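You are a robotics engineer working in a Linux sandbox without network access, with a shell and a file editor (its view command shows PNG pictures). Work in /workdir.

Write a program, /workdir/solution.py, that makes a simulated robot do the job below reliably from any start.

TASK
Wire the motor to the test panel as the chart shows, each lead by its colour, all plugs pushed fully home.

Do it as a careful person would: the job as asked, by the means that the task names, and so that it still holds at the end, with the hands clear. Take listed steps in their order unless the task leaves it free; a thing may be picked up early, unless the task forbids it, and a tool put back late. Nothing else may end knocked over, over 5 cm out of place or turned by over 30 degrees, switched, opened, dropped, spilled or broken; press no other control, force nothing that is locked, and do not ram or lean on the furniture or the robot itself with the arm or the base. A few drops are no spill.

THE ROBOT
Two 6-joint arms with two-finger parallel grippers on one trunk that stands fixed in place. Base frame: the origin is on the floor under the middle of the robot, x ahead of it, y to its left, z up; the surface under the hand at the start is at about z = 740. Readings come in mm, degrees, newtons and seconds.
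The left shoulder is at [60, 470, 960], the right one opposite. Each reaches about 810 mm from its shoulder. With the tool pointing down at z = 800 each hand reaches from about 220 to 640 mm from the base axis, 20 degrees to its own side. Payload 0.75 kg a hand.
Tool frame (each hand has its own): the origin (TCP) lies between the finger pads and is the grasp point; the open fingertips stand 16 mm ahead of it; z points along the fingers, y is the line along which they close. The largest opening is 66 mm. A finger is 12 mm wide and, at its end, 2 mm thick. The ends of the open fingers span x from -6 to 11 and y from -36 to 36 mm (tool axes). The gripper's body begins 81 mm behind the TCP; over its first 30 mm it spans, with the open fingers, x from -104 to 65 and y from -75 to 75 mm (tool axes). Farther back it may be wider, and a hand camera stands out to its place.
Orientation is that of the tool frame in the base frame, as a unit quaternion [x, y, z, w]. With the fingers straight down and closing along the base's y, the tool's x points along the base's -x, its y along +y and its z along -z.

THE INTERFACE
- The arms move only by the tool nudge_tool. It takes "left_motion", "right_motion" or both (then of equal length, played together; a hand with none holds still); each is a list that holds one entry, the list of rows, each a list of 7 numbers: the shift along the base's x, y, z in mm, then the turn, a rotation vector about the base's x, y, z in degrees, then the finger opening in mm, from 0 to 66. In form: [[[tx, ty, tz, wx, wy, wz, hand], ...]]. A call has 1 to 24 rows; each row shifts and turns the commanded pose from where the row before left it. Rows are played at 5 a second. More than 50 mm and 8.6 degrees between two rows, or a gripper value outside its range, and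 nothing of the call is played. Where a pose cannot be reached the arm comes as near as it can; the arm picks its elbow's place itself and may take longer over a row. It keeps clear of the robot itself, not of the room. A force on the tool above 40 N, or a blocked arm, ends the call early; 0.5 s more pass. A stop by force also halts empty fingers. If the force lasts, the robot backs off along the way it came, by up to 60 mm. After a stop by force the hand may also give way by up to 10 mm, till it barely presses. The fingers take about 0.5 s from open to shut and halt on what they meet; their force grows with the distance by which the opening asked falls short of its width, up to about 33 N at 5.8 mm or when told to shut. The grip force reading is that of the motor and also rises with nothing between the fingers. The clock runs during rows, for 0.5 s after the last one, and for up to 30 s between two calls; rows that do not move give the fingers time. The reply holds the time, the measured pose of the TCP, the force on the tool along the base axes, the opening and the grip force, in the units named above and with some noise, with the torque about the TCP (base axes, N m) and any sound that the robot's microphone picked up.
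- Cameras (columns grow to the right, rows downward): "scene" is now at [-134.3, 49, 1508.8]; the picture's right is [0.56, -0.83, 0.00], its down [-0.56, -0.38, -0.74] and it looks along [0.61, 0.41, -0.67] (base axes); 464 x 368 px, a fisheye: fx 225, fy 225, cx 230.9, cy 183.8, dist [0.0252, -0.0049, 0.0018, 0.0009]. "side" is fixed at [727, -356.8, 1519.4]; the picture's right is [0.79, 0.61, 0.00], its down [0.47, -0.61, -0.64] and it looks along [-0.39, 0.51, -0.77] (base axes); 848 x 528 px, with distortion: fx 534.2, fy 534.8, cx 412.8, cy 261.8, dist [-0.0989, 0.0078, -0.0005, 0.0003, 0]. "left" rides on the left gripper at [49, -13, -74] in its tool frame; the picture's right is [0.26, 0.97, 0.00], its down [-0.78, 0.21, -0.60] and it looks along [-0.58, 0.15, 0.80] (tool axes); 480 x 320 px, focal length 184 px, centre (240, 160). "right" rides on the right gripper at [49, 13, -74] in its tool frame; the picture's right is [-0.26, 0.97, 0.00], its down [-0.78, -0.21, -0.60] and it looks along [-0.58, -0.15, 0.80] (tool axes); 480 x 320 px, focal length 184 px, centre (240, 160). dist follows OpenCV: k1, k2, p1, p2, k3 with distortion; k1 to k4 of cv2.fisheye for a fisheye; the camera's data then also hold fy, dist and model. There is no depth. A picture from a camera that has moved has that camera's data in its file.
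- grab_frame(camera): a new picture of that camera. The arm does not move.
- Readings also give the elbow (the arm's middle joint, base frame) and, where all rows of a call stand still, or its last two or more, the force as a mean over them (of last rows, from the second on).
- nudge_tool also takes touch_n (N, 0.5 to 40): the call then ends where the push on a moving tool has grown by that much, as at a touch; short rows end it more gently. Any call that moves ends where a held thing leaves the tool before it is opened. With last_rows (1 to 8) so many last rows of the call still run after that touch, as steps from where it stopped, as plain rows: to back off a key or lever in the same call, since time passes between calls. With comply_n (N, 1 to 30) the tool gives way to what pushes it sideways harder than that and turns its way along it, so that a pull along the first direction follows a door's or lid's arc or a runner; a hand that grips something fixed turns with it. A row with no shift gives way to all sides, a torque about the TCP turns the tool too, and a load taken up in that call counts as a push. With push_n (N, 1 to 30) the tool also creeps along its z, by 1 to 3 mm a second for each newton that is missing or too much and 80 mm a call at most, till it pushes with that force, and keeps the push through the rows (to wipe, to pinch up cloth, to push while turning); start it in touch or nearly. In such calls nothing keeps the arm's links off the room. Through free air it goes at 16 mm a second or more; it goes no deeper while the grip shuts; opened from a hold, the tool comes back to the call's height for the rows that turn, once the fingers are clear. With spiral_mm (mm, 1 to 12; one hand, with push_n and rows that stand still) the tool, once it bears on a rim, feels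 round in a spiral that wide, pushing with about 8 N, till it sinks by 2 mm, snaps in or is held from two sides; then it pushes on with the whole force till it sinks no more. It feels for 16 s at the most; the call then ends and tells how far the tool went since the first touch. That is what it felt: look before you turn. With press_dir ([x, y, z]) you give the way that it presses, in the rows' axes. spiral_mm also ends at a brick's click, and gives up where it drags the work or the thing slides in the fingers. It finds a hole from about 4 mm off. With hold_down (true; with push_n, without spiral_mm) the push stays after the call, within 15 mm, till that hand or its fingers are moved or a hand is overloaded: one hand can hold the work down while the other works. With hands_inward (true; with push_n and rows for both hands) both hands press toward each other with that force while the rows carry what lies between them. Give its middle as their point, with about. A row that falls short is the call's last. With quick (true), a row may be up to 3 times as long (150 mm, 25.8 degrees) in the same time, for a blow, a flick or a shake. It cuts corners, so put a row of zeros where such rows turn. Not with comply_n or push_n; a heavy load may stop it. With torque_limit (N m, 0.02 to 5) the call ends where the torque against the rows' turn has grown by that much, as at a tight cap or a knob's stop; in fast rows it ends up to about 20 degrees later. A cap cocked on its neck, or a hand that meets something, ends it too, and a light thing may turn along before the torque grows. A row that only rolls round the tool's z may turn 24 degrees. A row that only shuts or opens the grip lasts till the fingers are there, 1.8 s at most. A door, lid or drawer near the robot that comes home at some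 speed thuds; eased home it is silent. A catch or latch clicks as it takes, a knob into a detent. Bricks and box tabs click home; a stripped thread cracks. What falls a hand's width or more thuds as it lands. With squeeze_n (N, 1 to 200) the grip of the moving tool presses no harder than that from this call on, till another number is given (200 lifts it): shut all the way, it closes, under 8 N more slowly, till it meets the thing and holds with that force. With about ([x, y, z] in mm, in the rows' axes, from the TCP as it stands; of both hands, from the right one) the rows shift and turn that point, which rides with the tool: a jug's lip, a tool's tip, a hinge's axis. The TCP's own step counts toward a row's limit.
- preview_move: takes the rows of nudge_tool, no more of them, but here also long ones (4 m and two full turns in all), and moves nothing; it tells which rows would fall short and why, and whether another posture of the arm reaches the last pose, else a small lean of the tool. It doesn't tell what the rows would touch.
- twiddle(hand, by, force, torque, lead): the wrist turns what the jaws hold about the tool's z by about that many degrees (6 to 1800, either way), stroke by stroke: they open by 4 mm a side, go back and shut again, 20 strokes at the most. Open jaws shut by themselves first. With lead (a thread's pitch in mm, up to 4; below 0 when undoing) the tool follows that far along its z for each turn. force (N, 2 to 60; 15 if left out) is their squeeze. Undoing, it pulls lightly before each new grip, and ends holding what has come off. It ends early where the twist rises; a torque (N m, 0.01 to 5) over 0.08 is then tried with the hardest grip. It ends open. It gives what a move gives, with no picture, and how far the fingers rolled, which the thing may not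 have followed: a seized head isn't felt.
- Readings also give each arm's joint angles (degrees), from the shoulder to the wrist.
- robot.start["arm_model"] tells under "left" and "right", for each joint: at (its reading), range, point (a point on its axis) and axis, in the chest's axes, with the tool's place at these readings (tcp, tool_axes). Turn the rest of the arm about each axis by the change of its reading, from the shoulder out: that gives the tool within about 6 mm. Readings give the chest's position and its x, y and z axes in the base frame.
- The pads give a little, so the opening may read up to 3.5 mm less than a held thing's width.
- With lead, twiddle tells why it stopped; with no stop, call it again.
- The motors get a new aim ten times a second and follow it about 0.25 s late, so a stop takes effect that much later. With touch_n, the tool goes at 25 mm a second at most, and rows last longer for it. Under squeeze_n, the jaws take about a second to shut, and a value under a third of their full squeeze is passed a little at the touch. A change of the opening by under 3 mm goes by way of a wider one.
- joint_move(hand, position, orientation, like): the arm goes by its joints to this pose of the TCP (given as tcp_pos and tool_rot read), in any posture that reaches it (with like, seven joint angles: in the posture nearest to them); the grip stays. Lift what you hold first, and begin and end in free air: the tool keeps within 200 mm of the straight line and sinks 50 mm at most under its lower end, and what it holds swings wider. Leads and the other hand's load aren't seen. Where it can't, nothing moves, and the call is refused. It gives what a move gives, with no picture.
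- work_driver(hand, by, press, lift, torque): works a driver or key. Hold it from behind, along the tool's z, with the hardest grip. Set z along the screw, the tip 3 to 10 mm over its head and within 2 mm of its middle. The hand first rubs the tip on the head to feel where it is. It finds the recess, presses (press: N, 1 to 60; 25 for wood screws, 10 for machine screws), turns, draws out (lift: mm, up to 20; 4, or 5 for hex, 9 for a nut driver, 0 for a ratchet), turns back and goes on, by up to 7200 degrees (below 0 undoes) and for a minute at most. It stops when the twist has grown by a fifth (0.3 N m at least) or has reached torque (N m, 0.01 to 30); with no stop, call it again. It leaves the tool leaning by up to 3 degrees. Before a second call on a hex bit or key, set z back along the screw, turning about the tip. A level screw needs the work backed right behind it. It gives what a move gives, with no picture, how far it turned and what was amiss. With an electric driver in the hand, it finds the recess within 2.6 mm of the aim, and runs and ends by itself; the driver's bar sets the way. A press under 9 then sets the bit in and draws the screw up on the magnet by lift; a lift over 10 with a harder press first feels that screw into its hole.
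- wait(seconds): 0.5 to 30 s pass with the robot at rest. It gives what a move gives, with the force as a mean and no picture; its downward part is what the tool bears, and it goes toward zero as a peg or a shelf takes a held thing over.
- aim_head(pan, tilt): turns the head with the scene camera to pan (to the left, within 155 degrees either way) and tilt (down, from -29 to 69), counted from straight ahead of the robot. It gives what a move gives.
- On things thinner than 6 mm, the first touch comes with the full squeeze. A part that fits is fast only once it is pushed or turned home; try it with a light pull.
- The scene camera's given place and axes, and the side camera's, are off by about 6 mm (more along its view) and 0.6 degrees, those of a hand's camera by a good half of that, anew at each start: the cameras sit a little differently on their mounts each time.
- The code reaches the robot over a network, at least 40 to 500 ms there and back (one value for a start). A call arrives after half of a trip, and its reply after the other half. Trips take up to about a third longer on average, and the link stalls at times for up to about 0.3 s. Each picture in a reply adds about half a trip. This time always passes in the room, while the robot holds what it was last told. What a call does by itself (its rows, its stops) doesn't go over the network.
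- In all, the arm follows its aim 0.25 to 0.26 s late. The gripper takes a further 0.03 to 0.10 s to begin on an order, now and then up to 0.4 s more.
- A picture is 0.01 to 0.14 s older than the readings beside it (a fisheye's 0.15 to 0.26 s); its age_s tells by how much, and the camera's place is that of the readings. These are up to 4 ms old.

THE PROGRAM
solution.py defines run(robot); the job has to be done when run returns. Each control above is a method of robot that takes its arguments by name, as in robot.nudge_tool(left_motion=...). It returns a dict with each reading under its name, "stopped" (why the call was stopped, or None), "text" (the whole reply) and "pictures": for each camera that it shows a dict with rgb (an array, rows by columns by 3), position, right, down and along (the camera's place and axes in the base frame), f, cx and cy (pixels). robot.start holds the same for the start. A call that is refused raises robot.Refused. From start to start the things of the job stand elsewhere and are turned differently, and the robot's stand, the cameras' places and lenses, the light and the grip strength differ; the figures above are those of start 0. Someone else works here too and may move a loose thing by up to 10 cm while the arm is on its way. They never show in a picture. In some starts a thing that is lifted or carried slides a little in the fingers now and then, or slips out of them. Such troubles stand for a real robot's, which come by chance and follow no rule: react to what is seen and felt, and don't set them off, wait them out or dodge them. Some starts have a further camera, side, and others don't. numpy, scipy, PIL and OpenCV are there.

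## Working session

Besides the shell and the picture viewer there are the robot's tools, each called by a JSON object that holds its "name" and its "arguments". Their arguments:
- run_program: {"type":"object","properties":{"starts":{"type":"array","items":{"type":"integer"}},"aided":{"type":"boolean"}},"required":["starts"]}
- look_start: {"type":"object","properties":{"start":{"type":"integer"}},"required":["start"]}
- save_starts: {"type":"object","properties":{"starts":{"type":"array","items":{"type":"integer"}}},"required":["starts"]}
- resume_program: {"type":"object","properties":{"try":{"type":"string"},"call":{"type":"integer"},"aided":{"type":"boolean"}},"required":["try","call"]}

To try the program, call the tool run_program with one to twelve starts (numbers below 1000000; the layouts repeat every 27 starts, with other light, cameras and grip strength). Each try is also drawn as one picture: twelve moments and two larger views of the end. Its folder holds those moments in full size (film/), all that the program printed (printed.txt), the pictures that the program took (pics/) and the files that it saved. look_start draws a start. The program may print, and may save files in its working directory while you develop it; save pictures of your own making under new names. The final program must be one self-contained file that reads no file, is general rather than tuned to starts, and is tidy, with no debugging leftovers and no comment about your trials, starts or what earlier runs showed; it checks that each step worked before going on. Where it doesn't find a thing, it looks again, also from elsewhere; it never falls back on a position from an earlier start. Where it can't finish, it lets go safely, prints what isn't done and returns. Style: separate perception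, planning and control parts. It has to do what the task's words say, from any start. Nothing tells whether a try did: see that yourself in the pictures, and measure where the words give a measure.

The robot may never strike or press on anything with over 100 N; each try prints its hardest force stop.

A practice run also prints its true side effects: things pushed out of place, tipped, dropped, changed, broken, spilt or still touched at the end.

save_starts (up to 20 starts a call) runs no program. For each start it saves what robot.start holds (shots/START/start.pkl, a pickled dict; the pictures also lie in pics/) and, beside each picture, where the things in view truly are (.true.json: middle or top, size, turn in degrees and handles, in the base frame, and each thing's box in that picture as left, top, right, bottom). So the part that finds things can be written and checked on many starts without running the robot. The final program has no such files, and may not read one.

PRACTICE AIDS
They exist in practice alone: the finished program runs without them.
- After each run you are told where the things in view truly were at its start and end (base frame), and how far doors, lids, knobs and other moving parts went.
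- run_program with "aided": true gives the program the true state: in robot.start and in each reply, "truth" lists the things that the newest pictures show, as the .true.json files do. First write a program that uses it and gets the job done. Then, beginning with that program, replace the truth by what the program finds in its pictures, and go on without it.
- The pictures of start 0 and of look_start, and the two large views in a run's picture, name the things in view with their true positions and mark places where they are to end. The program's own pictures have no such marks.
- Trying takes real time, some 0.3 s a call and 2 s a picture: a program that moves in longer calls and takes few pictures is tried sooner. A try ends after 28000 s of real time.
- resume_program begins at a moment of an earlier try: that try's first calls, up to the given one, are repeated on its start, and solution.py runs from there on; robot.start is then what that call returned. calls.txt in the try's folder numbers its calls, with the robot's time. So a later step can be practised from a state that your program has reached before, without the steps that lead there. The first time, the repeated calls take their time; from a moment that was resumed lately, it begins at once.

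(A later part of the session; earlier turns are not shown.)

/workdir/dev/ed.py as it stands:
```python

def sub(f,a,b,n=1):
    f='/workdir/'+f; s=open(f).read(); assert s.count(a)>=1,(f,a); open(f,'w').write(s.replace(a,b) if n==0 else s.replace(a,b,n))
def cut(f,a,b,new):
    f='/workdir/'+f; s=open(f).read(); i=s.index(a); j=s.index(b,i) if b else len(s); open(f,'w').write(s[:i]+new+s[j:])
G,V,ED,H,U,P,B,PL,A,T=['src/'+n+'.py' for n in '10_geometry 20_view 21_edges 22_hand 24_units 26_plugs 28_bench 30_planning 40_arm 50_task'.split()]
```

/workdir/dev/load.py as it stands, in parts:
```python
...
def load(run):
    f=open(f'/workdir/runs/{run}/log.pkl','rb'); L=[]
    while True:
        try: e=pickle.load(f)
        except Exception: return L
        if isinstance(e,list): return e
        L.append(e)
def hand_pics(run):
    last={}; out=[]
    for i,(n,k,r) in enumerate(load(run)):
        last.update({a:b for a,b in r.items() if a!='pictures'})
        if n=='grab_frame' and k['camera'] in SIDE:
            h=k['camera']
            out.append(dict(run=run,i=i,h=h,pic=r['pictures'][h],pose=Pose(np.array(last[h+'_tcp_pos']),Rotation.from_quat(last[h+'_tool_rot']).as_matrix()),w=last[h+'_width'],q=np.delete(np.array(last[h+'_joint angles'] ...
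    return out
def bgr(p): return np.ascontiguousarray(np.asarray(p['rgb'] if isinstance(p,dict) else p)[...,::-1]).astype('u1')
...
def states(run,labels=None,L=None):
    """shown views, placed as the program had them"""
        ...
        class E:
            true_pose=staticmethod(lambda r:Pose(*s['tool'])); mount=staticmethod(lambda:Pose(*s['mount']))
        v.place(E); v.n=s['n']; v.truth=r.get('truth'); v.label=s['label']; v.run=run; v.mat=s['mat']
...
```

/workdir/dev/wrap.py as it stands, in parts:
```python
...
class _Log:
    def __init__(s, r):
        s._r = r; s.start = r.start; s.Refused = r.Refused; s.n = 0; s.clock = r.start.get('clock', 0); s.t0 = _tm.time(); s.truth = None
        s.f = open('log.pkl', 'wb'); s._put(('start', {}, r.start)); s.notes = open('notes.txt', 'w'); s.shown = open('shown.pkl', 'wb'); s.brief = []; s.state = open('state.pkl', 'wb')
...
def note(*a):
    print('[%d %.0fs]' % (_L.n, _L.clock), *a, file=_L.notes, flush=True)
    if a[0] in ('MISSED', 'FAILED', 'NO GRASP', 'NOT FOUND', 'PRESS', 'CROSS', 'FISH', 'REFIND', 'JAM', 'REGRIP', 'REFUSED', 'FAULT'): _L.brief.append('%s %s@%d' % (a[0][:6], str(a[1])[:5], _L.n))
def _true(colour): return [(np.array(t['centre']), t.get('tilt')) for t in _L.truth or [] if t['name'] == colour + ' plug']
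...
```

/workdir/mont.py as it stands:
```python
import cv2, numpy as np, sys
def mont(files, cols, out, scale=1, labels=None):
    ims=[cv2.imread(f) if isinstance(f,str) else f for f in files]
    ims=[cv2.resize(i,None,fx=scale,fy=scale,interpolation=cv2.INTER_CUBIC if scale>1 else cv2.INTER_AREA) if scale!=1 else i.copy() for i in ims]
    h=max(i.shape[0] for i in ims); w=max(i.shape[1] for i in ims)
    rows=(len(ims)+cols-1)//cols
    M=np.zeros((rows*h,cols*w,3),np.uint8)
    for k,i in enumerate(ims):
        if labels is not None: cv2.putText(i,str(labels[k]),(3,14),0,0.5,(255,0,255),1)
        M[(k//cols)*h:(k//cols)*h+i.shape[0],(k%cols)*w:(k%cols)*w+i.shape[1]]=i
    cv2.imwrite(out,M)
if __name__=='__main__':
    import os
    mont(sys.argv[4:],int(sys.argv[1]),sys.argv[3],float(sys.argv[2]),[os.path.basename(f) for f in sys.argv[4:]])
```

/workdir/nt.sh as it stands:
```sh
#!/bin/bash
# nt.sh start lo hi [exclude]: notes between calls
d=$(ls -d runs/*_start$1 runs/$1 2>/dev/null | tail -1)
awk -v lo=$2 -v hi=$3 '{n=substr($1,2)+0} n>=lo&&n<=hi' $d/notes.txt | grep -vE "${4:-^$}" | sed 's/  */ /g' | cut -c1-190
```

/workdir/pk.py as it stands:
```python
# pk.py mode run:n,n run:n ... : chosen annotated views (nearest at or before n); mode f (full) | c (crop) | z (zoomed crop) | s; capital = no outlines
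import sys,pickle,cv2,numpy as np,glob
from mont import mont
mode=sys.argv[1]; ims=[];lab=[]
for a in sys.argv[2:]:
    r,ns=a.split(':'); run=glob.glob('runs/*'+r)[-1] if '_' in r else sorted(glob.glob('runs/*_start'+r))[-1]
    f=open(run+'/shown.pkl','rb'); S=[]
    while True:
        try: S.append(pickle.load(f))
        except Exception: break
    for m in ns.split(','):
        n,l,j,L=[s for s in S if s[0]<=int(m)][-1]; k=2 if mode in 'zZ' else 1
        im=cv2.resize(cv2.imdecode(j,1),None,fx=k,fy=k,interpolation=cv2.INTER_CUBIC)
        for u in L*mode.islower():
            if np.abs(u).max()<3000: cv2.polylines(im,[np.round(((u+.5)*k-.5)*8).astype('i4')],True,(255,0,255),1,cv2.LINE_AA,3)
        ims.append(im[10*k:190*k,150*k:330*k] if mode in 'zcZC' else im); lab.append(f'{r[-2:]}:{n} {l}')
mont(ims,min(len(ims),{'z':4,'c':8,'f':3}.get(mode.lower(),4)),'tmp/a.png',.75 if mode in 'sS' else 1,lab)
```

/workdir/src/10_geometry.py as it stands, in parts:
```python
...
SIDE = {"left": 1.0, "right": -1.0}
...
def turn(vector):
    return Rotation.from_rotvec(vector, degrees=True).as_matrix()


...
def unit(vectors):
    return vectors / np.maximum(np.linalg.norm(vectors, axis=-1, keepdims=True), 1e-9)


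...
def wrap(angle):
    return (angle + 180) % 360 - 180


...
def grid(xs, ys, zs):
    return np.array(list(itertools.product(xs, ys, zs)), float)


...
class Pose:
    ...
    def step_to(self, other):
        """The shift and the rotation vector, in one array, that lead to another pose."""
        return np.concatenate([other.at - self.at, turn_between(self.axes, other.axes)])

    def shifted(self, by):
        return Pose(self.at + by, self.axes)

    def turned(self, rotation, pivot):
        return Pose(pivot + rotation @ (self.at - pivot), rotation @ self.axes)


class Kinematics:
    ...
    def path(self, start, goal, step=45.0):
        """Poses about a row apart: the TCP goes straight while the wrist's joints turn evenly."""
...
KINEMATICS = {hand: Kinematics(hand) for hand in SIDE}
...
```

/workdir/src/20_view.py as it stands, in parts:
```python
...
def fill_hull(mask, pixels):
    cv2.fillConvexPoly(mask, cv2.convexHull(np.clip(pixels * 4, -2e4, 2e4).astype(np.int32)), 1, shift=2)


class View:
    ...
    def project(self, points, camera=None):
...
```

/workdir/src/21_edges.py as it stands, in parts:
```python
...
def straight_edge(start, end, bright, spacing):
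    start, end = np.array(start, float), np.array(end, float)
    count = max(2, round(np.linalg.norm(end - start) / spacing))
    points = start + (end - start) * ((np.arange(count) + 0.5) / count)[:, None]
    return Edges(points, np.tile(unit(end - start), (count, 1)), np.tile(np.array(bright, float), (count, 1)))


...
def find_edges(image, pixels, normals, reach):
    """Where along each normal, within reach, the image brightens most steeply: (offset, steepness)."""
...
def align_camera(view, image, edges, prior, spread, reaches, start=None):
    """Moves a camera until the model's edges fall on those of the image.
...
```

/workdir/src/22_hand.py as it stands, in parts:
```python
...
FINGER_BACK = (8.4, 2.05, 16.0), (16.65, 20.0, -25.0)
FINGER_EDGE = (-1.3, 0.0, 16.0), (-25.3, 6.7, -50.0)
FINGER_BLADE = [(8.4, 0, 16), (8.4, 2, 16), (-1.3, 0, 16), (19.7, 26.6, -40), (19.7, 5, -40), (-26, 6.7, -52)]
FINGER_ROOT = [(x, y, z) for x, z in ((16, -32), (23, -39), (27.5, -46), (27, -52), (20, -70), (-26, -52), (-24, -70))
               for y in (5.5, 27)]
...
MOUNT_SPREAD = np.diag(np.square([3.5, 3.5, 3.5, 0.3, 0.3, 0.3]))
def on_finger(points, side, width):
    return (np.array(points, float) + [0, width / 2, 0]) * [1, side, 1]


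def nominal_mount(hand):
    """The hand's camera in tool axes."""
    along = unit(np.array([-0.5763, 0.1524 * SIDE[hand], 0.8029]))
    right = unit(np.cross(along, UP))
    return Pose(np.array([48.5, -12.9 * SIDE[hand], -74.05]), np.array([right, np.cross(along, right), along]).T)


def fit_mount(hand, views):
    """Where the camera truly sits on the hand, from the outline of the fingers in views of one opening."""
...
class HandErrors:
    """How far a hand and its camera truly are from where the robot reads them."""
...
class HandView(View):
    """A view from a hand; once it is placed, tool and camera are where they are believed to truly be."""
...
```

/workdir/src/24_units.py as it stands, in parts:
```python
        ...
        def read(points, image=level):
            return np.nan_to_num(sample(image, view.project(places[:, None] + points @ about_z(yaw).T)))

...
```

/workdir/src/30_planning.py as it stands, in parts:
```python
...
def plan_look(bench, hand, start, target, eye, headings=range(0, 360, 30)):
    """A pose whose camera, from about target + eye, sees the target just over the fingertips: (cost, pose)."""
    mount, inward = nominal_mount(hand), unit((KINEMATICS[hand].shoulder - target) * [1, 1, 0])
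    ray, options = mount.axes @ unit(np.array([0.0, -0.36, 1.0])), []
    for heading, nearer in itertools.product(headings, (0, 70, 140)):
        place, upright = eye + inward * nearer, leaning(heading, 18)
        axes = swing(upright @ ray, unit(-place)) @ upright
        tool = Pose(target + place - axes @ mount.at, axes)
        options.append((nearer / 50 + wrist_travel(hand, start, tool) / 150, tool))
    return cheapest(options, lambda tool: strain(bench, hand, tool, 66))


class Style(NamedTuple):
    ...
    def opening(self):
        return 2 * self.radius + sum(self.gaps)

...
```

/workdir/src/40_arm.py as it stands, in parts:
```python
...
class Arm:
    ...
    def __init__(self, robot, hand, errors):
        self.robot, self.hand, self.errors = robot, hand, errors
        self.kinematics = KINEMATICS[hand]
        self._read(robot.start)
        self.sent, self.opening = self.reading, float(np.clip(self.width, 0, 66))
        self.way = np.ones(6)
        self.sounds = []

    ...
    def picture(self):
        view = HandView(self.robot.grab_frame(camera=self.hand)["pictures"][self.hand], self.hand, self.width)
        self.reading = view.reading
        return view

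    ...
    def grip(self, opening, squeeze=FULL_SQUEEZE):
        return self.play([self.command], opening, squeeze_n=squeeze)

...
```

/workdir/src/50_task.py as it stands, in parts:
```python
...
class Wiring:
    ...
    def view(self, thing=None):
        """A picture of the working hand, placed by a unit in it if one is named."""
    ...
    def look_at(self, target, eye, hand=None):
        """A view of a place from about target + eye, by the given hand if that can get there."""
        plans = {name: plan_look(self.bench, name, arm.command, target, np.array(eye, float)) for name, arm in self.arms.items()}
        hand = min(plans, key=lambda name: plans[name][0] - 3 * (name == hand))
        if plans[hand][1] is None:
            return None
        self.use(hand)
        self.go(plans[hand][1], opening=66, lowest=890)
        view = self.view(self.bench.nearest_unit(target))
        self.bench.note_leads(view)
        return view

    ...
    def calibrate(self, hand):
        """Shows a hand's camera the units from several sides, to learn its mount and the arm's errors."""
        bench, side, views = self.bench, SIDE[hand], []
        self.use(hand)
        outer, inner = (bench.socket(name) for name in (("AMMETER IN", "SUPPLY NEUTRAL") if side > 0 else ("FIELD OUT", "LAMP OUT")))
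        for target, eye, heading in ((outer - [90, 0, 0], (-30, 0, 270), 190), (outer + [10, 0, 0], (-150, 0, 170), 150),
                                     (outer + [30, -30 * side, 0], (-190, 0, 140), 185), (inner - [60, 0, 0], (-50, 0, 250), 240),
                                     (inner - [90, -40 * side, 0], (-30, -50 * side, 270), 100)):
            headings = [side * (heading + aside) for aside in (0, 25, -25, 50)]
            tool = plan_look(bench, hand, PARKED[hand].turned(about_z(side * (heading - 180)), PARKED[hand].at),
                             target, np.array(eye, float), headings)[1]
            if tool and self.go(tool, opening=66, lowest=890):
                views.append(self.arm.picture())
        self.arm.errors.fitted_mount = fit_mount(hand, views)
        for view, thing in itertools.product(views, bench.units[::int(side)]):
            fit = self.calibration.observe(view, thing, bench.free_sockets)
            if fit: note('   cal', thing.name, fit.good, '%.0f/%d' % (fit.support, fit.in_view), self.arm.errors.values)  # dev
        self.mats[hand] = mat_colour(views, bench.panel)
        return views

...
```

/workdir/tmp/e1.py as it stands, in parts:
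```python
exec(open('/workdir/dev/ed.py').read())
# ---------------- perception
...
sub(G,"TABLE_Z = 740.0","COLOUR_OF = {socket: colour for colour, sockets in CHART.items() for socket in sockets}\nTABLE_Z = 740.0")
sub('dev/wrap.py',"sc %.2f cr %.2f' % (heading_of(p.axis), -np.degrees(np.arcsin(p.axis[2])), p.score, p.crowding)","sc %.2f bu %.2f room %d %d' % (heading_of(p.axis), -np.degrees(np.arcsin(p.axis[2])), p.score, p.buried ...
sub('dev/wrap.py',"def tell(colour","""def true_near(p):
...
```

```bash
cd /workdir && cat src/21_edges.py src/22_hand.py; python3 pk.py f 021_start2724:246,298,320
```

```text
@dataclass
class Edges:
    """Points on the outlines of a model, with the way each outline runs and the side that is the brighter."""
    points: np.ndarray
    along: np.ndarray
    bright: np.ndarray

    def __add__(self, other):
        return Edges(*(np.concatenate(pair) for pair in zip(vars(self).values(), vars(other).values())))

    def __getitem__(self, chosen):
        return Edges(self.points[chosen], self.along[chosen], self.bright[chosen])

    def placed(self, pose):
        return Edges(pose.to_world(self.points), self.along @ pose.axes.T, self.bright @ pose.axes.T)


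def straight_edge(start, end, bright, spacing):
    start, end = np.array(start, float), np.array(end, float)
    count = max(2, round(np.linalg.norm(end - start) / spacing))
    points = start + (end - start) * ((np.arange(count) + 0.5) / count)[:, None]
    return Edges(points, np.tile(unit(end - start), (count, 1)), np.tile(np.array(bright, float), (count, 1)))


def round_edge(centre, radius, count):
    out = np.array([about_z(angle)[:, 0] for angle in np.arange(count) * 360 / count])
    return Edges(centre + out * radius, np.cross(UP, out), out)


def find_edges(image, pixels, normals, reach):
    """Where along each normal, within reach, the image brightens most steeply: (offset, steepness)."""
    steps = np.arange(-reach - 1.5, reach + 1.51, 0.5)
    profile = sample(image, pixels[:, None] + normals[:, None] * steps[:, None])
    rise = np.nan_to_num(profile[:, 4:] - profile[:, :-4])
    peaks = (rise[:, 1:-1] >= rise[:, :-2]) & (rise[:, 1:-1] > rise[:, 2:])
    best = (peaks * rise[:, 1:-1] * (1 - 0.4 * (steps[3:-3] / reach) ** 2)).argmax(axis=1)
    rows = np.arange(len(best))
    before, top, after = (rise[rows, best + k] for k in range(3))
    offsets = steps[3:-3][best] + np.clip(0.25 * (after - before) / (2 * top - before - after + 1e-6), -0.25, 0.25)
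    return offsets, top * peaks[rows, best] / (np.nan_to_num(profile[rows, best + 5]) + 20)


def align_camera(view, image, edges, prior, spread, reaches, start=None):
    """Moves a camera until the model's edges fall on those of the image.

    spread is the covariance of the prior's shift and turn.  Gives the camera, how well each edge point
    agrees, from 0 to 1, and the covariance that is left.
    """
    camera, stiffness = start or prior, np.linalg.inv(spread)
    for reach in reaches:
        pixels = view.project(edges.points, camera)
        normals = unit(view.project(edges.points + 0.1 * edges.along, camera) - pixels)[:, ::-1] * [1, -1]
        towards = view.project(edges.points + 0.1 * edges.bright, camera) - pixels
        normals *= np.sign(np.sum(normals * towards, axis=1, keepdims=True))
        offsets, steepness = find_edges(image, pixels, normals, reach)
        local = camera.to_local(edges.points)
        depth = np.maximum(local[:, 2:], 1.0)
        slope = np.hstack([normals, -np.sum(normals * local[:, :2], axis=1, keepdims=True) / depth])
        slope = slope * view.focal / depth @ camera.axes.T
        jacobian = np.hstack([-slope, np.radians(np.cross(slope, edges.points - camera.at))])
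        strayed = prior.step_to(camera)
        change, clear = np.zeros(6), soft_step(steepness, 0.08, 0.08)
        for tolerance in (reach, reach / 2, reach / 3):
            agreement = clear / (1 + ((offsets - jacobian @ change) / tolerance) ** 2) ** 2
            weighted = jacobian.T * agreement / (0.4 * reach) ** 2
            change = np.linalg.solve(weighted @ jacobian + stiffness, weighted @ offsets - stiffness @ strayed)
        camera = Pose(camera.at + change[:3], turn(change[3:]) @ camera.axes)
    return camera, agreement, np.linalg.inv(weighted @ jacobian + stiffness)


# ======================================================================================
# Perception: the hand's own fingers
# ======================================================================================

# A finger in tool axes, y counted outward from its pad.
FINGER_BACK = (8.4, 2.05, 16.0), (16.65, 20.0, -25.0)
FINGER_EDGE = (-1.3, 0.0, 16.0), (-25.3, 6.7, -50.0)
FINGER_BLADE = [(8.4, 0, 16), (8.4, 2, 16), (-1.3, 0, 16), (19.7, 26.6, -40), (19.7, 5, -40), (-26, 6.7, -52)]
FINGER_ROOT = [(x, y, z) for x, z in ((16, -32), (23, -39), (27.5, -46), (27, -52), (20, -70), (-26, -52), (-24, -70))
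               for y in (5.5, 27)]
PINCH = np.array([3.4, 0.0, 12.0])        # the middle of the patch by which the pads hold a plug
MOUNT_SPREAD = np.diag(np.square([3.5, 3.5, 3.5, 0.3, 0.3, 0.3]))


def on_finger(points, side, width):
    return (np.array(points, float) + [0, width / 2, 0]) * [1, side, 1]


def nominal_mount(hand):
    """The hand's camera in tool axes."""
    along = unit(np.array([-0.5763, 0.1524 * SIDE[hand], 0.8029]))
    right = unit(np.cross(along, UP))
    return Pose(np.array([48.5, -12.9 * SIDE[hand], -74.05]), np.array([right, np.cross(along, right), along]).T)


def fit_mount(hand, views):
    """Where the camera truly sits on the hand, from the outline of the fingers in views of one opening."""
    image, width = np.mean([view.grey for view in views], axis=0), np.mean([view.width for view in views])
    outlines = [straight_edge(*on_finger(line, side, width), bright, 3.0)[1:last]
                for side in (1, -1)
                for line, bright, last in ((FINGER_BACK, (1, side, 1), 11), (FINGER_EDGE, (0, -side, 0), 22))]
    edges, nominal = sum(outlines[1:], outlines[0]), nominal_mount(hand)
    fits = [align_camera(views[0], image, edges, nominal, MOUNT_SPREAD, (12, 8, 4, 2, 1.5, 1.5), nominal.shifted(by))
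            for by in grid([-4, 0, 4], [-3, 0, 3], [-3, 3])]
    return max(fits, key=lambda fit: fit[1].sum())[0]


class HandErrors:
    """How far a hand and its camera truly are from where the robot reads them."""

    # The offsets of the six joints, the shift of the shoulder, and the turn of the camera about the fingertips.
    SPREAD = np.array([1.0, 0.4, 0.6, 2.5, 1.5, 3.0, 1.2, 1.5, 2.0, 0.25, 0.25, 0.25])

    def __init__(self, hand):
        self.kinematics, self.values, self.fitted_mount = KINEMATICS[hand], np.zeros(12), nominal_mount(hand)

    def true_pose(self, reading, change=0.0):
        values = self.values + change
        return self.kinematics.pose(self.kinematics.joints(reading) + values[:6]).shifted(values[6:9])

    def reading_of(self, pose):
        return self.kinematics.pose(self.kinematics.joints(pose.shifted(-self.values[6:9])) - self.values[:6])

    def mount(self, change=0.0):
        return self.fitted_mount.turned(turn((self.values + change)[9:]), np.zeros(3))


class HandView(View):
    """A view from a hand; once it is placed, tool and camera are where they are believed to truly be."""

    def __init__(self, picture, hand, width):
        super().__init__(picture)
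        self.hand, self.width, self.colours, self.maps = hand, width, {}, {}
        self.mount = nominal_mount(hand)
        self.tool = self.reading = self.camera.carry(self.mount.inverse())
        self.fingers = None

    def place(self, errors):
        self.tool, self.mount = errors.true_pose(self.reading), errors.mount()
        self.camera, fingers = self.tool.carry(self.mount), np.zeros(self.grey.shape, np.uint8)
        for part, side in itertools.product((FINGER_BLADE, FINGER_ROOT), (1, -1)):
            fill_hull(fingers, self.project(on_finger(part, side, self.width), self.mount))
        self.fingers = cv2.dilate(fingers, np.ones((3, 3), np.uint8)) > 0

    def masked(self, image):
        image = image.astype(np.float32)
        image[self.fingers] = np.nan
        return image

    def cover(self, points):
        """The pixels that a convex body covers, even where it reaches behind the camera."""
        between = np.concatenate([np.linspace(a, b, 25) for a, b in itertools.combinations(points, 2)])
        between, mask = between[self.camera.to_local(between)[:, 2] > 10], np.zeros(self.grey.shape, np.uint8)
        if len(between):
            fill_hull(mask, self.project(between))
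        return mask > 0
```

View /workdir/tmp/a.png

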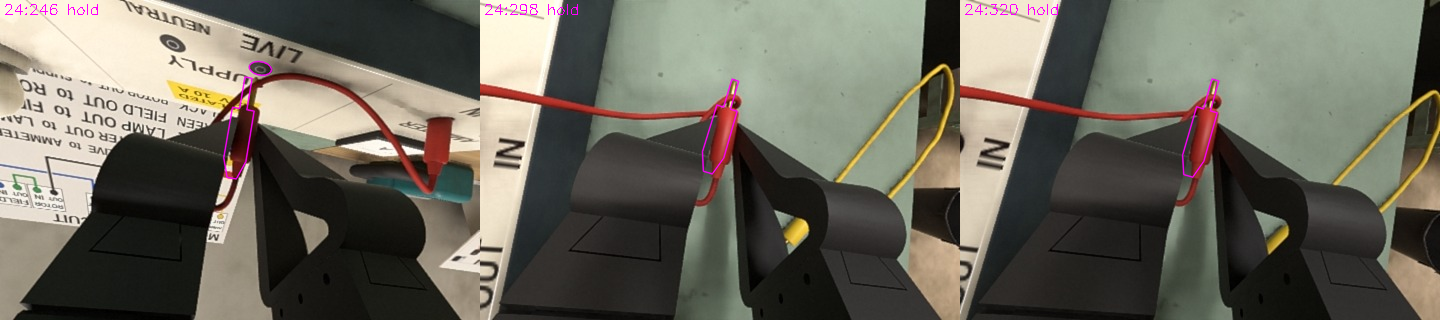

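```bash
cd /workdir && cat > dev/t53.py <<'EOF'
# cache the calibration views (and hold views) of all logs
exec(open('/workdir/dev/load.py').read())
import os,re
P='/workdir/tmp/mounts.pkl'; D=pickle.load(open(P,'rb')) if os.path.exists(P) else {}
for d in sorted(sum([glob.glob(f'/workdir/runs/{a}_start*') for a in sys.argv[1:]],[])):
    run=os.path.basename(d)
    if not os.path.exists(d+'/log.pkl') or (run[9:],'left') in D: continue
    H=hand_pics(run)
    for h in SIDE:
        V=[p for p in H if p['h']==h and p['i']<=24][:5]; S=[p for p in H if p['h']==h and 9<p['w']<12][:6]
        if len(V)>2: D[run[9:],h]=dict(run=run,cal=[(p['pic'],p['w']) for p in V],hold=[(p['pic'],p['w']) for p in S])
pickle.dump(D,open(P,'wb')); print(len(D))
EOF
python3 dev/t53.py 012 013 014 015 016 017 018 019 021
cat > dev/t54.py <<'EOF'
exec(open('/workdir/dev/load.py').read())
D=pickle.load(open('/workdir/tmp/mounts.pkl','rb')); R=[]
for (s,hand),e in D.items():
    views=[HandView(p,hand,w) for p,w in e['cal']]
    image, width = np.mean([view.grey for view in views], axis=0), np.mean([view.width for view in views])
    outlines = [straight_edge(*on_finger(line, side, width), bright, 3.0)[1:last] for side in (1, -1) for line, bright, last in ((FINGER_BACK, (1, side, 1), 11), (FINGER_EDGE, (0, -side, 0), 22))]
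    edges, nominal = sum(outlines[1:], outlines[0]), nominal_mount(hand)
    fits = sorted([align_camera(views[0], image, edges, nominal, MOUNT_SPREAD, (12, 8, 4, 2, 1.5, 1.5), nominal.shifted(by)) for by in grid([-4, 0, 4], [-3, 0, 3], [-3, 3])],key=lambda f:-f[1].sum())
    f=fits[0]; R.append((f[1].sum(),s,hand,width,nominal.step_to(f[0]),[round(x.sum(),1) for x in np.split(f[1],[10,31,41])]))
    if (s,hand)==('2724','left'):
        im=cv2.resize(bgr(np.mean([v.rgb for v in views],0)),None,fx=2,fy=2); im2=cv2.resize(bgr(views[1].rgb),None,fx=2,fy=2)
        for u in views[0].project(edges.points,f[0]): cv2.circle(im,tuple((u*2+.5).astype(int)),1,(255,0,255))
        cv2.imwrite('/workdir/tmp/a.png',im[150:]); print([v.width for v in views])
R.sort(key=lambda r:r[0])
for r in R[:7]+[r for r in R if r[1]=='2724']: print('%.1f'%r[0],r[1],r[2],'%.1f'%r[3],r[4],np.array(r[5]))
print(np.percentile([r[0] for r in R],[10,50,90]),np.mean([r[4] for r in R],0),np.std([r[4] for r in R],0),np.abs([r[4] for r in R]).max(0))
EOF
python3 dev/t54.py
```

```text
112
[66.0, 66.0, 66.0, 66.0]
51.0 7 right 65.9 [ 2.95 -0.41 -0.35  0.04  0.11  0.59] [ 7.3 19.8  6.  17.8]
51.7 11 left 65.9 [ 0.78 -0.37  0.77 -0.32 -0.17 -0.1 ] [ 8.9 18.3  7.7 16.8]
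51.8 10 left 66.0 [ 1.08 -0.68 -2.42  0.02  0.11 -0.05] [ 8.7 17.9  8.6 16.6]
52.0 2729 right 65.9 [-0.2  -3.51  3.37  0.18 -0.14 -0.03] [ 7.5 16.6  9.5 18.4]
52.2 11 right 65.9 [-4.38  4.67 -1.2   0.51 -0.04 -0.13] [ 8.4 15.9  9.3 18.6]
52.5 2713 right 66.0 [-2.73 -0.61  9.67  0.24 -0.1   0.18] [ 8.1 17.8  9.  17.6]
52.5 2708 right 65.9 [ 0.83  0.93 -2.03 -0.06 -0.27  0.12] [ 8.  18.5  9.3 16.7]
53.0 2724 left 66.0 [-1.55  1.49  3.22 -0.05 -0.11  0.65] [ 7.8 18.9  7.3 19. ]
53.7 2724 right 66.0 [ 4.47 -2.81 -4.26  0.1  -0.    0.37] [ 8.3 19.   8.9 17.5]
[52.77 54.58 56.43] [ 0.05 -0.35  0.26 -0.03 -0.03  0.05] [3.02 2.03 3.38 0.17 0.12 0.2 ] [8.28 5.1  9.67 0.51 0.37 0.65]
```

View /workdir/tmp/a.png

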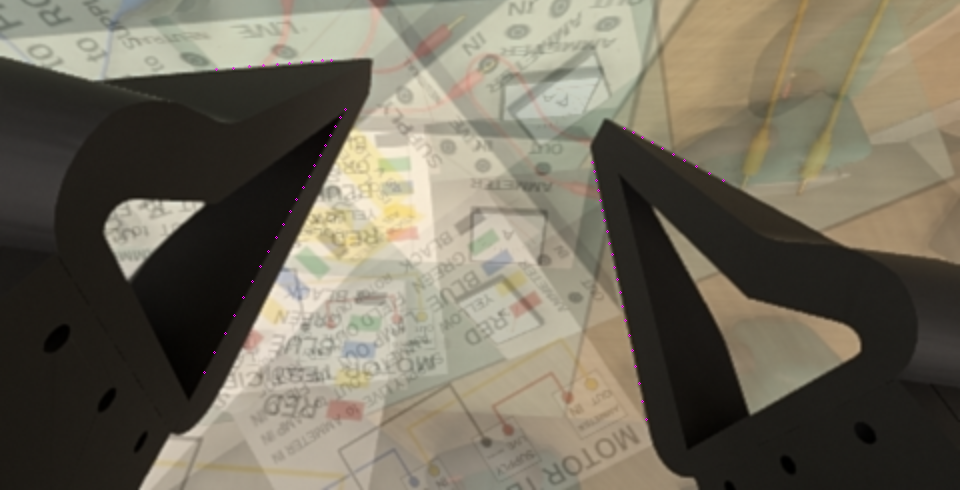

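```bash
cd /workdir && cat > dev/t55.py <<'EOF'
exec(open('/workdir/dev/load.py').read())
run=sys.argv[1]; ims=[]; k=0
for v in states(run):
    if v.hand!=sys.argv[2] or v.n>int(sys.argv[3]): continue
    o=[]
    for side in (1,-1):
        for line, bright, last in ((FINGER_BACK, (1, side, 1), 11), (FINGER_EDGE, (0, -side, 0), 22)):
            e=straight_edge(*on_finger(line, side, v.width), bright, 3.0)[1:last]; px=v.project(e.points,v.mount)
            n=unit(v.project(e.points+.1*e.along,v.mount)-px)[:,::-1]*[1,-1]; n*=np.sign(np.sum(n*(v.project(e.points+.1*e.bright,v.mount)-px),1,keepdims=True))
            off,st=find_edges(v.grey,px,n,8); o.append(np.median(off[-8:]))
    k+=1
    if k%2==0 or v.label=='hold': print(v.n,v.label[:6],'%.1f'%v.width,np.array(o),nominal_mount(v.hand).step_to(v.mount))
EOF
python3 dev/t55.py 021_start2724 left 135; grep -n '! [^N]' runs/021_start2724/notes.txt | cut -c1-160;  ./nt.sh 021_start2724 27 56 'arrive|trim|fit|feel' | cut -c1-120
```

```text
19 survey 66.0 [ 0.19  0.44 -0.14 -0.12] [-1.78  1.25  3.19 -0.2   0.05  0.61]
23 survey 66.0 [ 0.08  0.5  -0.13 -0.04] [-1.78  1.25  3.19 -0.2   0.05  0.61]
27 look 66.0 [-0.01  0.37 -0.14 -0.19] [-1.75  1.24  3.21 -0.21  0.03  0.61]
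32 again3 28.1 [ 1.61 -2.9  -0.65  4.23] [-1.77  1.22  3.21 -0.23  0.04  0.61]
46 again2 44.0 [ 0.92 -1.42 -0.5   2.3 ] [-1.81  1.19  3.18 -0.25  0.07  0.61]
58 look 66.0 [ 0.06  0.64 -0.11 -0.21] [-1.83  1.17  3.17 -0.27  0.09  0.61]
63 again3 28.1 [ 0.38 -2.81 -0.86  4.03] [-1.75  1.11  3.23 -0.31  0.03  0.61]
80 look2 65.5 [-0.03  0.43  0.09 -0.41] [-1.68  1.05  3.29 -0.36 -0.03  0.61]
85 again3 27.5 [ 1.57 -2.7  -0.74  3.8 ] [-1.65  1.02  3.31 -0.39 -0.05  0.61]
92 hold 10.5 [ 2.48 -4.43 -1.09  6.2 ] [-1.65  1.02  3.31 -0.39 -0.05  0.61]
97 hold 10.5 [ 2.66 -4.49 -1.18  5.52] [-1.57  1.11  3.35 -0.31 -0.12  0.61]
99 hold 10.5 [ 2.69 -4.6  -1.23  5.77] [-1.51  1.2   3.38 -0.25 -0.17  0.61]
112 stand  21.6 [ 4.09 -3.53 -1.07  6.24] [-1.5   1.24  3.38 -0.21 -0.18  0.61]
116 look2 65.5 [ 0.07  0.18 -0.05 -0.26] [-1.52  1.22  3.37 -0.23 -0.16  0.61]
123 again1 44.5 [ 0.93 -1.48 -0.48  4.82] [-1.56  1.09  3.37 -0.34 -0.13  0.61]
133 hold 10.5 [ 2.5  -4.44 -1.07  3.8 ] [-1.6   1.07  3.34 -0.35 -0.09  0.61]
1253:[1157 1807s]    ! stopped in row 1 (left hand): the force on the tool passed its limit at 40 N (the readings are from after the stop); the commanded pose i
[27 49s] red [463.2 310.5 746. ] hd 128 dip -0 sc 0.71 bu 0.00 room 20 20 true [464. 314. 746.] tilt 90 err [-3.9 0.4 0.
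[27 49s] red [497.3 338.1 746. ] hd 128 dip -0 sc 0.71 bu 0.00 room 8 20 true [498. 342. 746.] tilt 90 err [-3.8 -0. 0. 
[27 49s] PICK red SUPPLY LIVE ('left', 'body', 62, -22, 12, (6, 6)) 3.5 [497.3 338.1 746. ]
[30 56s] red [496.9 338.9 746. ] hd 130 dip -0 sc 0.74 bu 0.00 room 20 20 true [498. 342. 746.] tilt 90 err [-4.3 0.7 0.
[30 56s] pick ('body', 62, -22, 12, (6, 6)) 3.5 moved 0.9 twist 1.4
[32 59s] red [496.6 338.6 746. ] hd 129 dip -0 sc 0.76 bu 0.00 room 20 8 true [498. 342. 746.] tilt 90 err [-4.6 0.5 0. 
[32 59s] pick ('body', 62, -22, 12, (6, 1)) 4.5 moved 2.3 twist 0.5
[36 65s] down [ 2.6 4.7 -11.8] F [-23. 7.2 15. ]
[38 67s] shut 0.0 F [ 4. -1.4 2. ] middle [-0.8 -2.8 28.4]
[41 70s] MISSED red
[43 74s] red [463.5 310.2 746. ] hd 129 dip -0 sc 0.73 bu 0.00 room 20 20 true [464. 314. 746.] tilt 90 err [-3.6 0.1 0.
[43 74s] red [503.4 341.1 746. ] hd 122 dip -0 sc 0.71 bu 0.00 room 20 20 true [504. 345. 746.] tilt 90 err [-3.2 0.4 0.
[43 74s] PICK red SUPPLY LIVE ('left', 'body', 62, -22, 12, (6, 6)) 3.5 [503.4 341.1 746. ]
[46 81s] red [503. 341.5 746. ] hd 123 dip -0 sc 0.74 bu 0.00 room 8 20 true [504. 345. 746.] tilt 90 err [-3.8 0.7 0. ]
[46 81s] pick ('body', 62, -22, 12, (6, 6)) 3.5 moved 0.5 twist 1.7
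[48 85s] red [503.7 341.3 746. ] hd 123 dip -0 sc 0.74 bu 0.00 room 20 11 true [504. 345. 746.] tilt 90 err [-3.1 0.5 0.
[48 85s] pick ('body', 62, -30, 12, (6, 1)) 4.0 moved 1.3 twist 8.0
[51 90s] down [ 5.6 5.4 -12.8] F [-13.8 2.3 14.1]
[53 92s] shut 0.0 F [ 1.7 -1. 0.5] middle [-2.6 0.8 27.6]
[56 95s] MISSED red
```

```bash
cd /workdir && cat > dev/t56.py <<'EOF'
exec(open('/workdir/dev/load.py').read())
D=pickle.load(open('/workdir/tmp/mounts.pkl','rb')); R=[]
for (s,hand),E in D.items():
    if len(E['hold'])<2: continue
    m=fit_mount(hand,[HandView(p,hand,w) for p,w in E['cal']]); O=[]
    for p,w in E['hold']:
        v=HandView(p,hand,w); o=[]
        for side in (1,-1):
            for line, bright, last in ((FINGER_BACK, (1, side, 1), 11), (FINGER_EDGE, (0, -side, 0), 22)):
                e=straight_edge(*on_finger(line, side, v.width), bright, 3.0)[1:last]; px=v.project(e.points,m)
                n=unit(v.project(e.points+.1*e.along,m)-px)[:,::-1]*[1,-1]; n*=np.sign(np.sum(n*(v.project(e.points+.1*e.bright,m)-px),1,keepdims=True))
                off,st=find_edges(v.grey,px,n,8); o.append(np.median((off/np.sum(n*(v.project(e.points+[0,1,0],m)-px),1))[-8:]))
        O.append(o)
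    O=np.median(O,0); R.append(((O[1]+O[3])/2,s,hand,O,{k:p[k] for k in p if k in('f','cx','cy','fy','dist')}))
R.sort(key=lambda r:r[0]); print(np.array([r[0] for r in R]).round(1))
for r in R[:3]+R[-4:]: print('%.1f'%r[0],*r[1:])
EOF
python3 dev/t56.py
```

```text
[-1.3 -0.5 -0.3 -0.3 -0.2 -0.1 -0.1 -0.1 -0.1 -0.1 -0.1 -0.1 -0.1 -0.1 -0.1 -0.1 -0.1 -0.1 -0.1 -0.1 -0.1 -0.1 -0.1 -0.1 -0.1 -0.1 -0.1 -0.1 -0.1 -0.1 -0.1 -0.1 -0.1 -0.1 -0.  -0.  -0.  -0.  -0.
 -0.  -0.  -0.  -0.  -0.  -0.  -0.  -0.  -0.   0.   0.   0.   0.   0.   0.   0.   0.   0.   0.   0.   0.   0.   0.   0.1  0.1  0.1  0.1  0.1  0.1  0.1  0.1  0.1  0.1  0.1  0.1  0.1  0.1  0.1  0.1
  0.1  0.1  0.1  0.1  0.1  0.1  0.1  0.1  0.1  0.1  0.1  0.1  0.1  0.1  0.1  0.1  0.1  0.1  0.1  0.2  0.2  0.2  0.2  0.2  0.2  0.3  0.3  0.5  0.6  0.8  1.   1.   2. ]
-1.3 5407 right [-0.16 -2.64  0.25  0.08] {'f': 184.0, 'cx': 240.0, 'cy': 160.0}
-0.5 2727 right [-0.12 -0.94  0.36  0.03] {'f': 184.0, 'cx': 240.0, 'cy': 160.0}
-0.3 12 right [-0.11 -0.5   0.34 -0.05] {'f': 184.0, 'cx': 240.0, 'cy': 160.0}
0.8 1017 left [-0.26  0.03  0.09  1.55] {'f': 184.0, 'cx': 240.0, 'cy': 160.0}
1.0 5401 left [-0.19 -0.09  0.07  2.08] {'f': 184.0, 'cx': 240.0, 'cy': 160.0}
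1.0 2714 left [-0.25 -0.06  0.11  2.15] {'f': 184.0, 'cx': 240.0, 'cy': 160.0}
2.0 2724 left [3.28 1.97 1.02 2.04] {'f': 184.0, 'cx': 240.0, 'cy': 160.0}
```

```bash
cd /workdir && cat > tmp/e.py <<'EOF'
exec(open('/workdir/dev/ed.py').read())
sub(H,'''MOUNT_SPREAD = np.diag(np.square([3.5, 3.5, 3.5, 0.3, 0.3, 0.3]))
''','''WIDE, NARROW = 66.0, 12.0                 # the openings at which the fingers are measured
''')
cut(H,'def fit_mount(','class HandErrors','''def fit_fingers(views, prior, spread):
    """Where the camera sits towards the fingers, from their outline in views of one opening."""
    image, width = np.mean([view.grey for view in views], axis=0), np.mean([view.width for view in views])
    outlines = [straight_edge(*on_finger(line, side, width), bright, 3.0)[1:last]
                for side in (1, -1)
                for line, bright, last in ((FINGER_BACK, (1, side, 1), 11), (FINGER_EDGE, (0, -side, 0), 22))]
    edges, covariance = sum(outlines[1:], outlines[0]), np.diag(np.square(spread))
    fits = [align_camera(views[0], image, edges, prior, covariance, reaches, prior.shifted(by * spread[:3]))
            for by in grid([-1.1, 0, 1.1], [-0.9, 0, 0.9], [-0.9, 0.9]) for reaches in ((12, 8, 4, 2, 1.5, 1.5), (3, 2, 1.5, 1.5))]
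    return max(fits, key=lambda fit: fit[1].sum())[0]


''')
cut(H,'''    def __init__(self, hand):
        self.kinematics, self.values''','class HandView','''    def __init__(self, hand):
        self.kinematics, self.values, self.fitted_mount = KINEMATICS[hand], np.zeros(12), nominal_mount(hand)
        self.centre = np.zeros(3)         # how far off the middle of their wide opening the fingers shut

    def measure_fingers(self, wide_views, narrow_views):
        wide = fit_fingers(wide_views, self.fitted_mount, [3.5, 3.5, 3.5, 0.3, 0.3, 0.3])
        self.fitted_mount = fit_fingers(narrow_views, wide, [0.1, 2.5, 0.1, 0.01, 0.01, 0.01])
        self.centre = wide.at - self.fitted_mount.at

    def true_pose(self, reading, change=0.0):
        values = self.values + change
        pose = self.kinematics.pose(self.kinematics.joints(reading) + values[:6])
        return pose.shifted(values[6:9] + pose.axes @ self.centre)

    def reading_of(self, pose):
        joints = self.kinematics.joints(pose.shifted(-self.values[6:9] - pose.axes @ self.centre))
        return self.kinematics.pose(joints - self.values[:6])

    def mount(self, change=0.0):
        return self.fitted_mount.turned(turn((self.values + change)[9:]), np.zeros(3))


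''')
sub(H,'''        for part, side in itertools.product((FINGER_BLADE, FINGER_ROOT), (1, -1)):
            fill_hull(fingers, self.project(on_finger(part, side, self.width), self.mount))''','''        middle = errors.centre * (NARROW - self.width) / (WIDE - NARROW)
        for part, side in itertools.product((FINGER_BLADE, FINGER_ROOT), (1, -1)):
            fill_hull(fingers, self.project(on_finger(part, side, self.width) + middle, self.mount))''')
sub(T,'''        bench, side, views = self.bench, SIDE[hand], []
''','''        bench, arm, side, views, narrow_views = self.bench, self.arms[hand], SIDE[hand], [], []
''')
sub(T,'''                views.append(self.arm.picture())
        self.arm.errors.fitted_mount = fit_mount(hand, views)
''','''                views.append(arm.picture())
                arm.grip(NARROW)
                narrow_views.append(arm.picture())
        arm.errors.measure_fingers(views, narrow_views)
        note('CENTRE' if np.abs(arm.errors.centre).max() > 0.4 else 'centre', '%.1f' % arm.errors.centre[1], arm.errors.centre, [v.width for v in views + narrow_views])  # dev
''')
sub(T,'opening=66','opening=WIDE',0); sub(PL,'tool, 66)','tool, WIDE)'); sub(A,'self.width, 0, 66','self.width, 0, WIDE')
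sub('dev/wrap.py',"'PRESS', ","'PRESS', 'CENTRE', ")
sub('dev/load.py',"true_pose=staticmethod(","centre=np.zeros(3); true_pose=staticmethod(",0)
EOF
python3 tmp/e.py; cat > dev/t57.py <<'EOF'
exec(open('/workdir/dev/load.py').read())
D=pickle.load(open('/workdir/tmp/mounts.pkl','rb')); R=[]
for (s,hand),E in D.items():
    if len(E['hold'])<2: continue
    e=HandErrors(hand); e.measure_fingers(*[[HandView(p,hand,w) for p,w in E[k]] for k in('cal','hold')]); R.append(e.centre)
    if np.abs(e.centre).max()>.3: print(s,hand,e.centre)
print(np.median(R,0),np.percentile(np.abs(R),90,0))
EOF
python3 dev/t57.py
for a in "2725 245 300" "2727 286 340"; do set -- $a; echo == $1; ./nt.sh 021_start$1 $2 $3 'arrive|trim|feel|fit |miss|pick|insert|regripped|hold' | sed 's/true \[ */T[/; s/ [0-9]*s\]//; s/move \[.* \([-0-9.]*\) *\] at/\1/' | cut -c1-100 | awk 'NR%2==0 || !/ F /'; done;  python3 pk.py F 021_start2725:291 021_start2727:288,294,300
```

```text
2724 left [0.17 2.01 0.07]
[-0.02  0.02 -0.02] [0.07 0.12 0.03]
== 2725
[246 4.6 [ 0.1 0.3 -12.4] F [1.1 0.8 5.6] T[560. -50. 801.] 0 
[248 8.4 [ 0.3 0.5 -15.3] F [ 0.7 0.6 10.5] T[560. -50. 798.] 1 
[250 12.2 [ -0.2 0.7 -16.8] F [ 0.4 1.4 18.9] T[560. -50. 797.] 1 
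[252  [ -0.2 0.6 -16.8] F [-0.6 -3.8 21. ] T[560. -50. 797.] 1 
[254  [ -0. 0.7 -17. ] F [ 3.7 6.5 20.8] T[559. -50. 797.] 1 
[258 0. [ 0.7 1.1 -15.4] F [7.9 8.5 3.1] T[560. -50. 798.] 1 
[260 REGRIP 11.0 [ 1.1 0.8 -15.5] T[560. -50. 798.] 1
[264 7.1 [ -0.2 -0. -15.1] F [-3.2 -3.8 8.5] T[559. -50. 798.] 1 
[266 10.8 [ -0.1 0.1 -15.8] F [-6.4 -4.5 10.6] T[559. -50. 797.] 1 
[268 10.1 [ -0.1 0.2 -16. ] F [-8. -6. 10.8] T[559. -50. 797.] 1 
[270 11.4 [ -0.2 0.1 -16.2] F [-7.5 -7.9 12.3] T[559. -50. 797.] 2 
[272 12.9 [ -0.2 0.2 -16.2] F [-7.8 -7.4 13.9] T[559. -50. 797.] 2 
[274 14.6 [ -0.3 0.2 -16.3] F [-7. -6.7 17.6] T[559. -50. 797.] 2 
[276  [ 0.2 0.4 -16.2] F [-10.4 -7.6 16.5] T[559. -50. 797.] 2 
[278  [ 0.2 0.5 -16.8] F [-6.9 -8.2 18.6] T[559. -50. 797.] 3 
[281  [ 1. -0. -15.] F [-11.9 -12.3 -12.2] T[559. -50. 798.] 2 
[283  [-3.8 -3.5 19.8] F [-1.5 -2.1 -3.6] T[563. -47. 833.] 1 stir
[283 JAM LAMP OUT
[291 CROSS blue LAMP OUT
== 2727
[288 CROSS yellow LAMP IN
[294 CROSS yellow LAMP IN
[302  [ 0.2 0.4 -1.2] F [ 8.1 -6.2 6.4] T[511. 100. 812.] 1 
[304 4.4 [ 1.7 0.1 -11.5] F [-1.7 2.9 6.7] T[509. 100. 801.] 2 
[306  [ -0.5 0.9 -15.8] F [ 2.7 -0.2 14. ] T[511. 100. 798.] 2 
[308  [ 0.6 -0.1 -17.8] F [ 2.7 0.1 19. ] T[510. 100. 797.] 1 
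[310  [ 1.3 0.5 -20.5] F [-2. 4.3 18.1] T[510. 100. 797.] 1 
[314 0. [ 0.6 -0.2 -19.2] F [ 1.2 -0.6 -3.5] T[510. 100. 798.] 0 
[316 REGRIP 11.2 [ -0.1 0.3 -16.2] T[510. 100. 798.] 0
[320  [ -1. 0.2 -15.5] F [-5.8 3.5 11.2] T[510. 100. 798.] 1 
[322 14.1 [ 0.1 -0.1 -16.7] F [-3.8 0.9 19.2] T[509. 100. 797.] 1 
[324  [ 0.6 -0.2 -17.4] F [-1.5 3.7 23.2] T[509. 100. 797.] 2 
[326  [ 0.5 -0.1 -17.6] F [-5.2 3.8 24. ] T[509. 100. 797.] 2 
[328  [ 1.7 -0.1 -18.5] F [-3.2 -0.9 21.8] T[509. 100. 797.] 3 
[331 -3. [ 1.1 -0. -15.6] F [-7.6 7.5 -6.3] T[510. 100. 799.] 1 
[333  [-4.2 1.8 18. ] F [-0.7 1.7 -4.9] T[514. 98. 833.] 2 stir
[333 JAM LAMP IN
[333 put down (array([405., 85., 746.]), np.float64(-7.594269601287096))
[340 FAILED yellow LAMP IN
```

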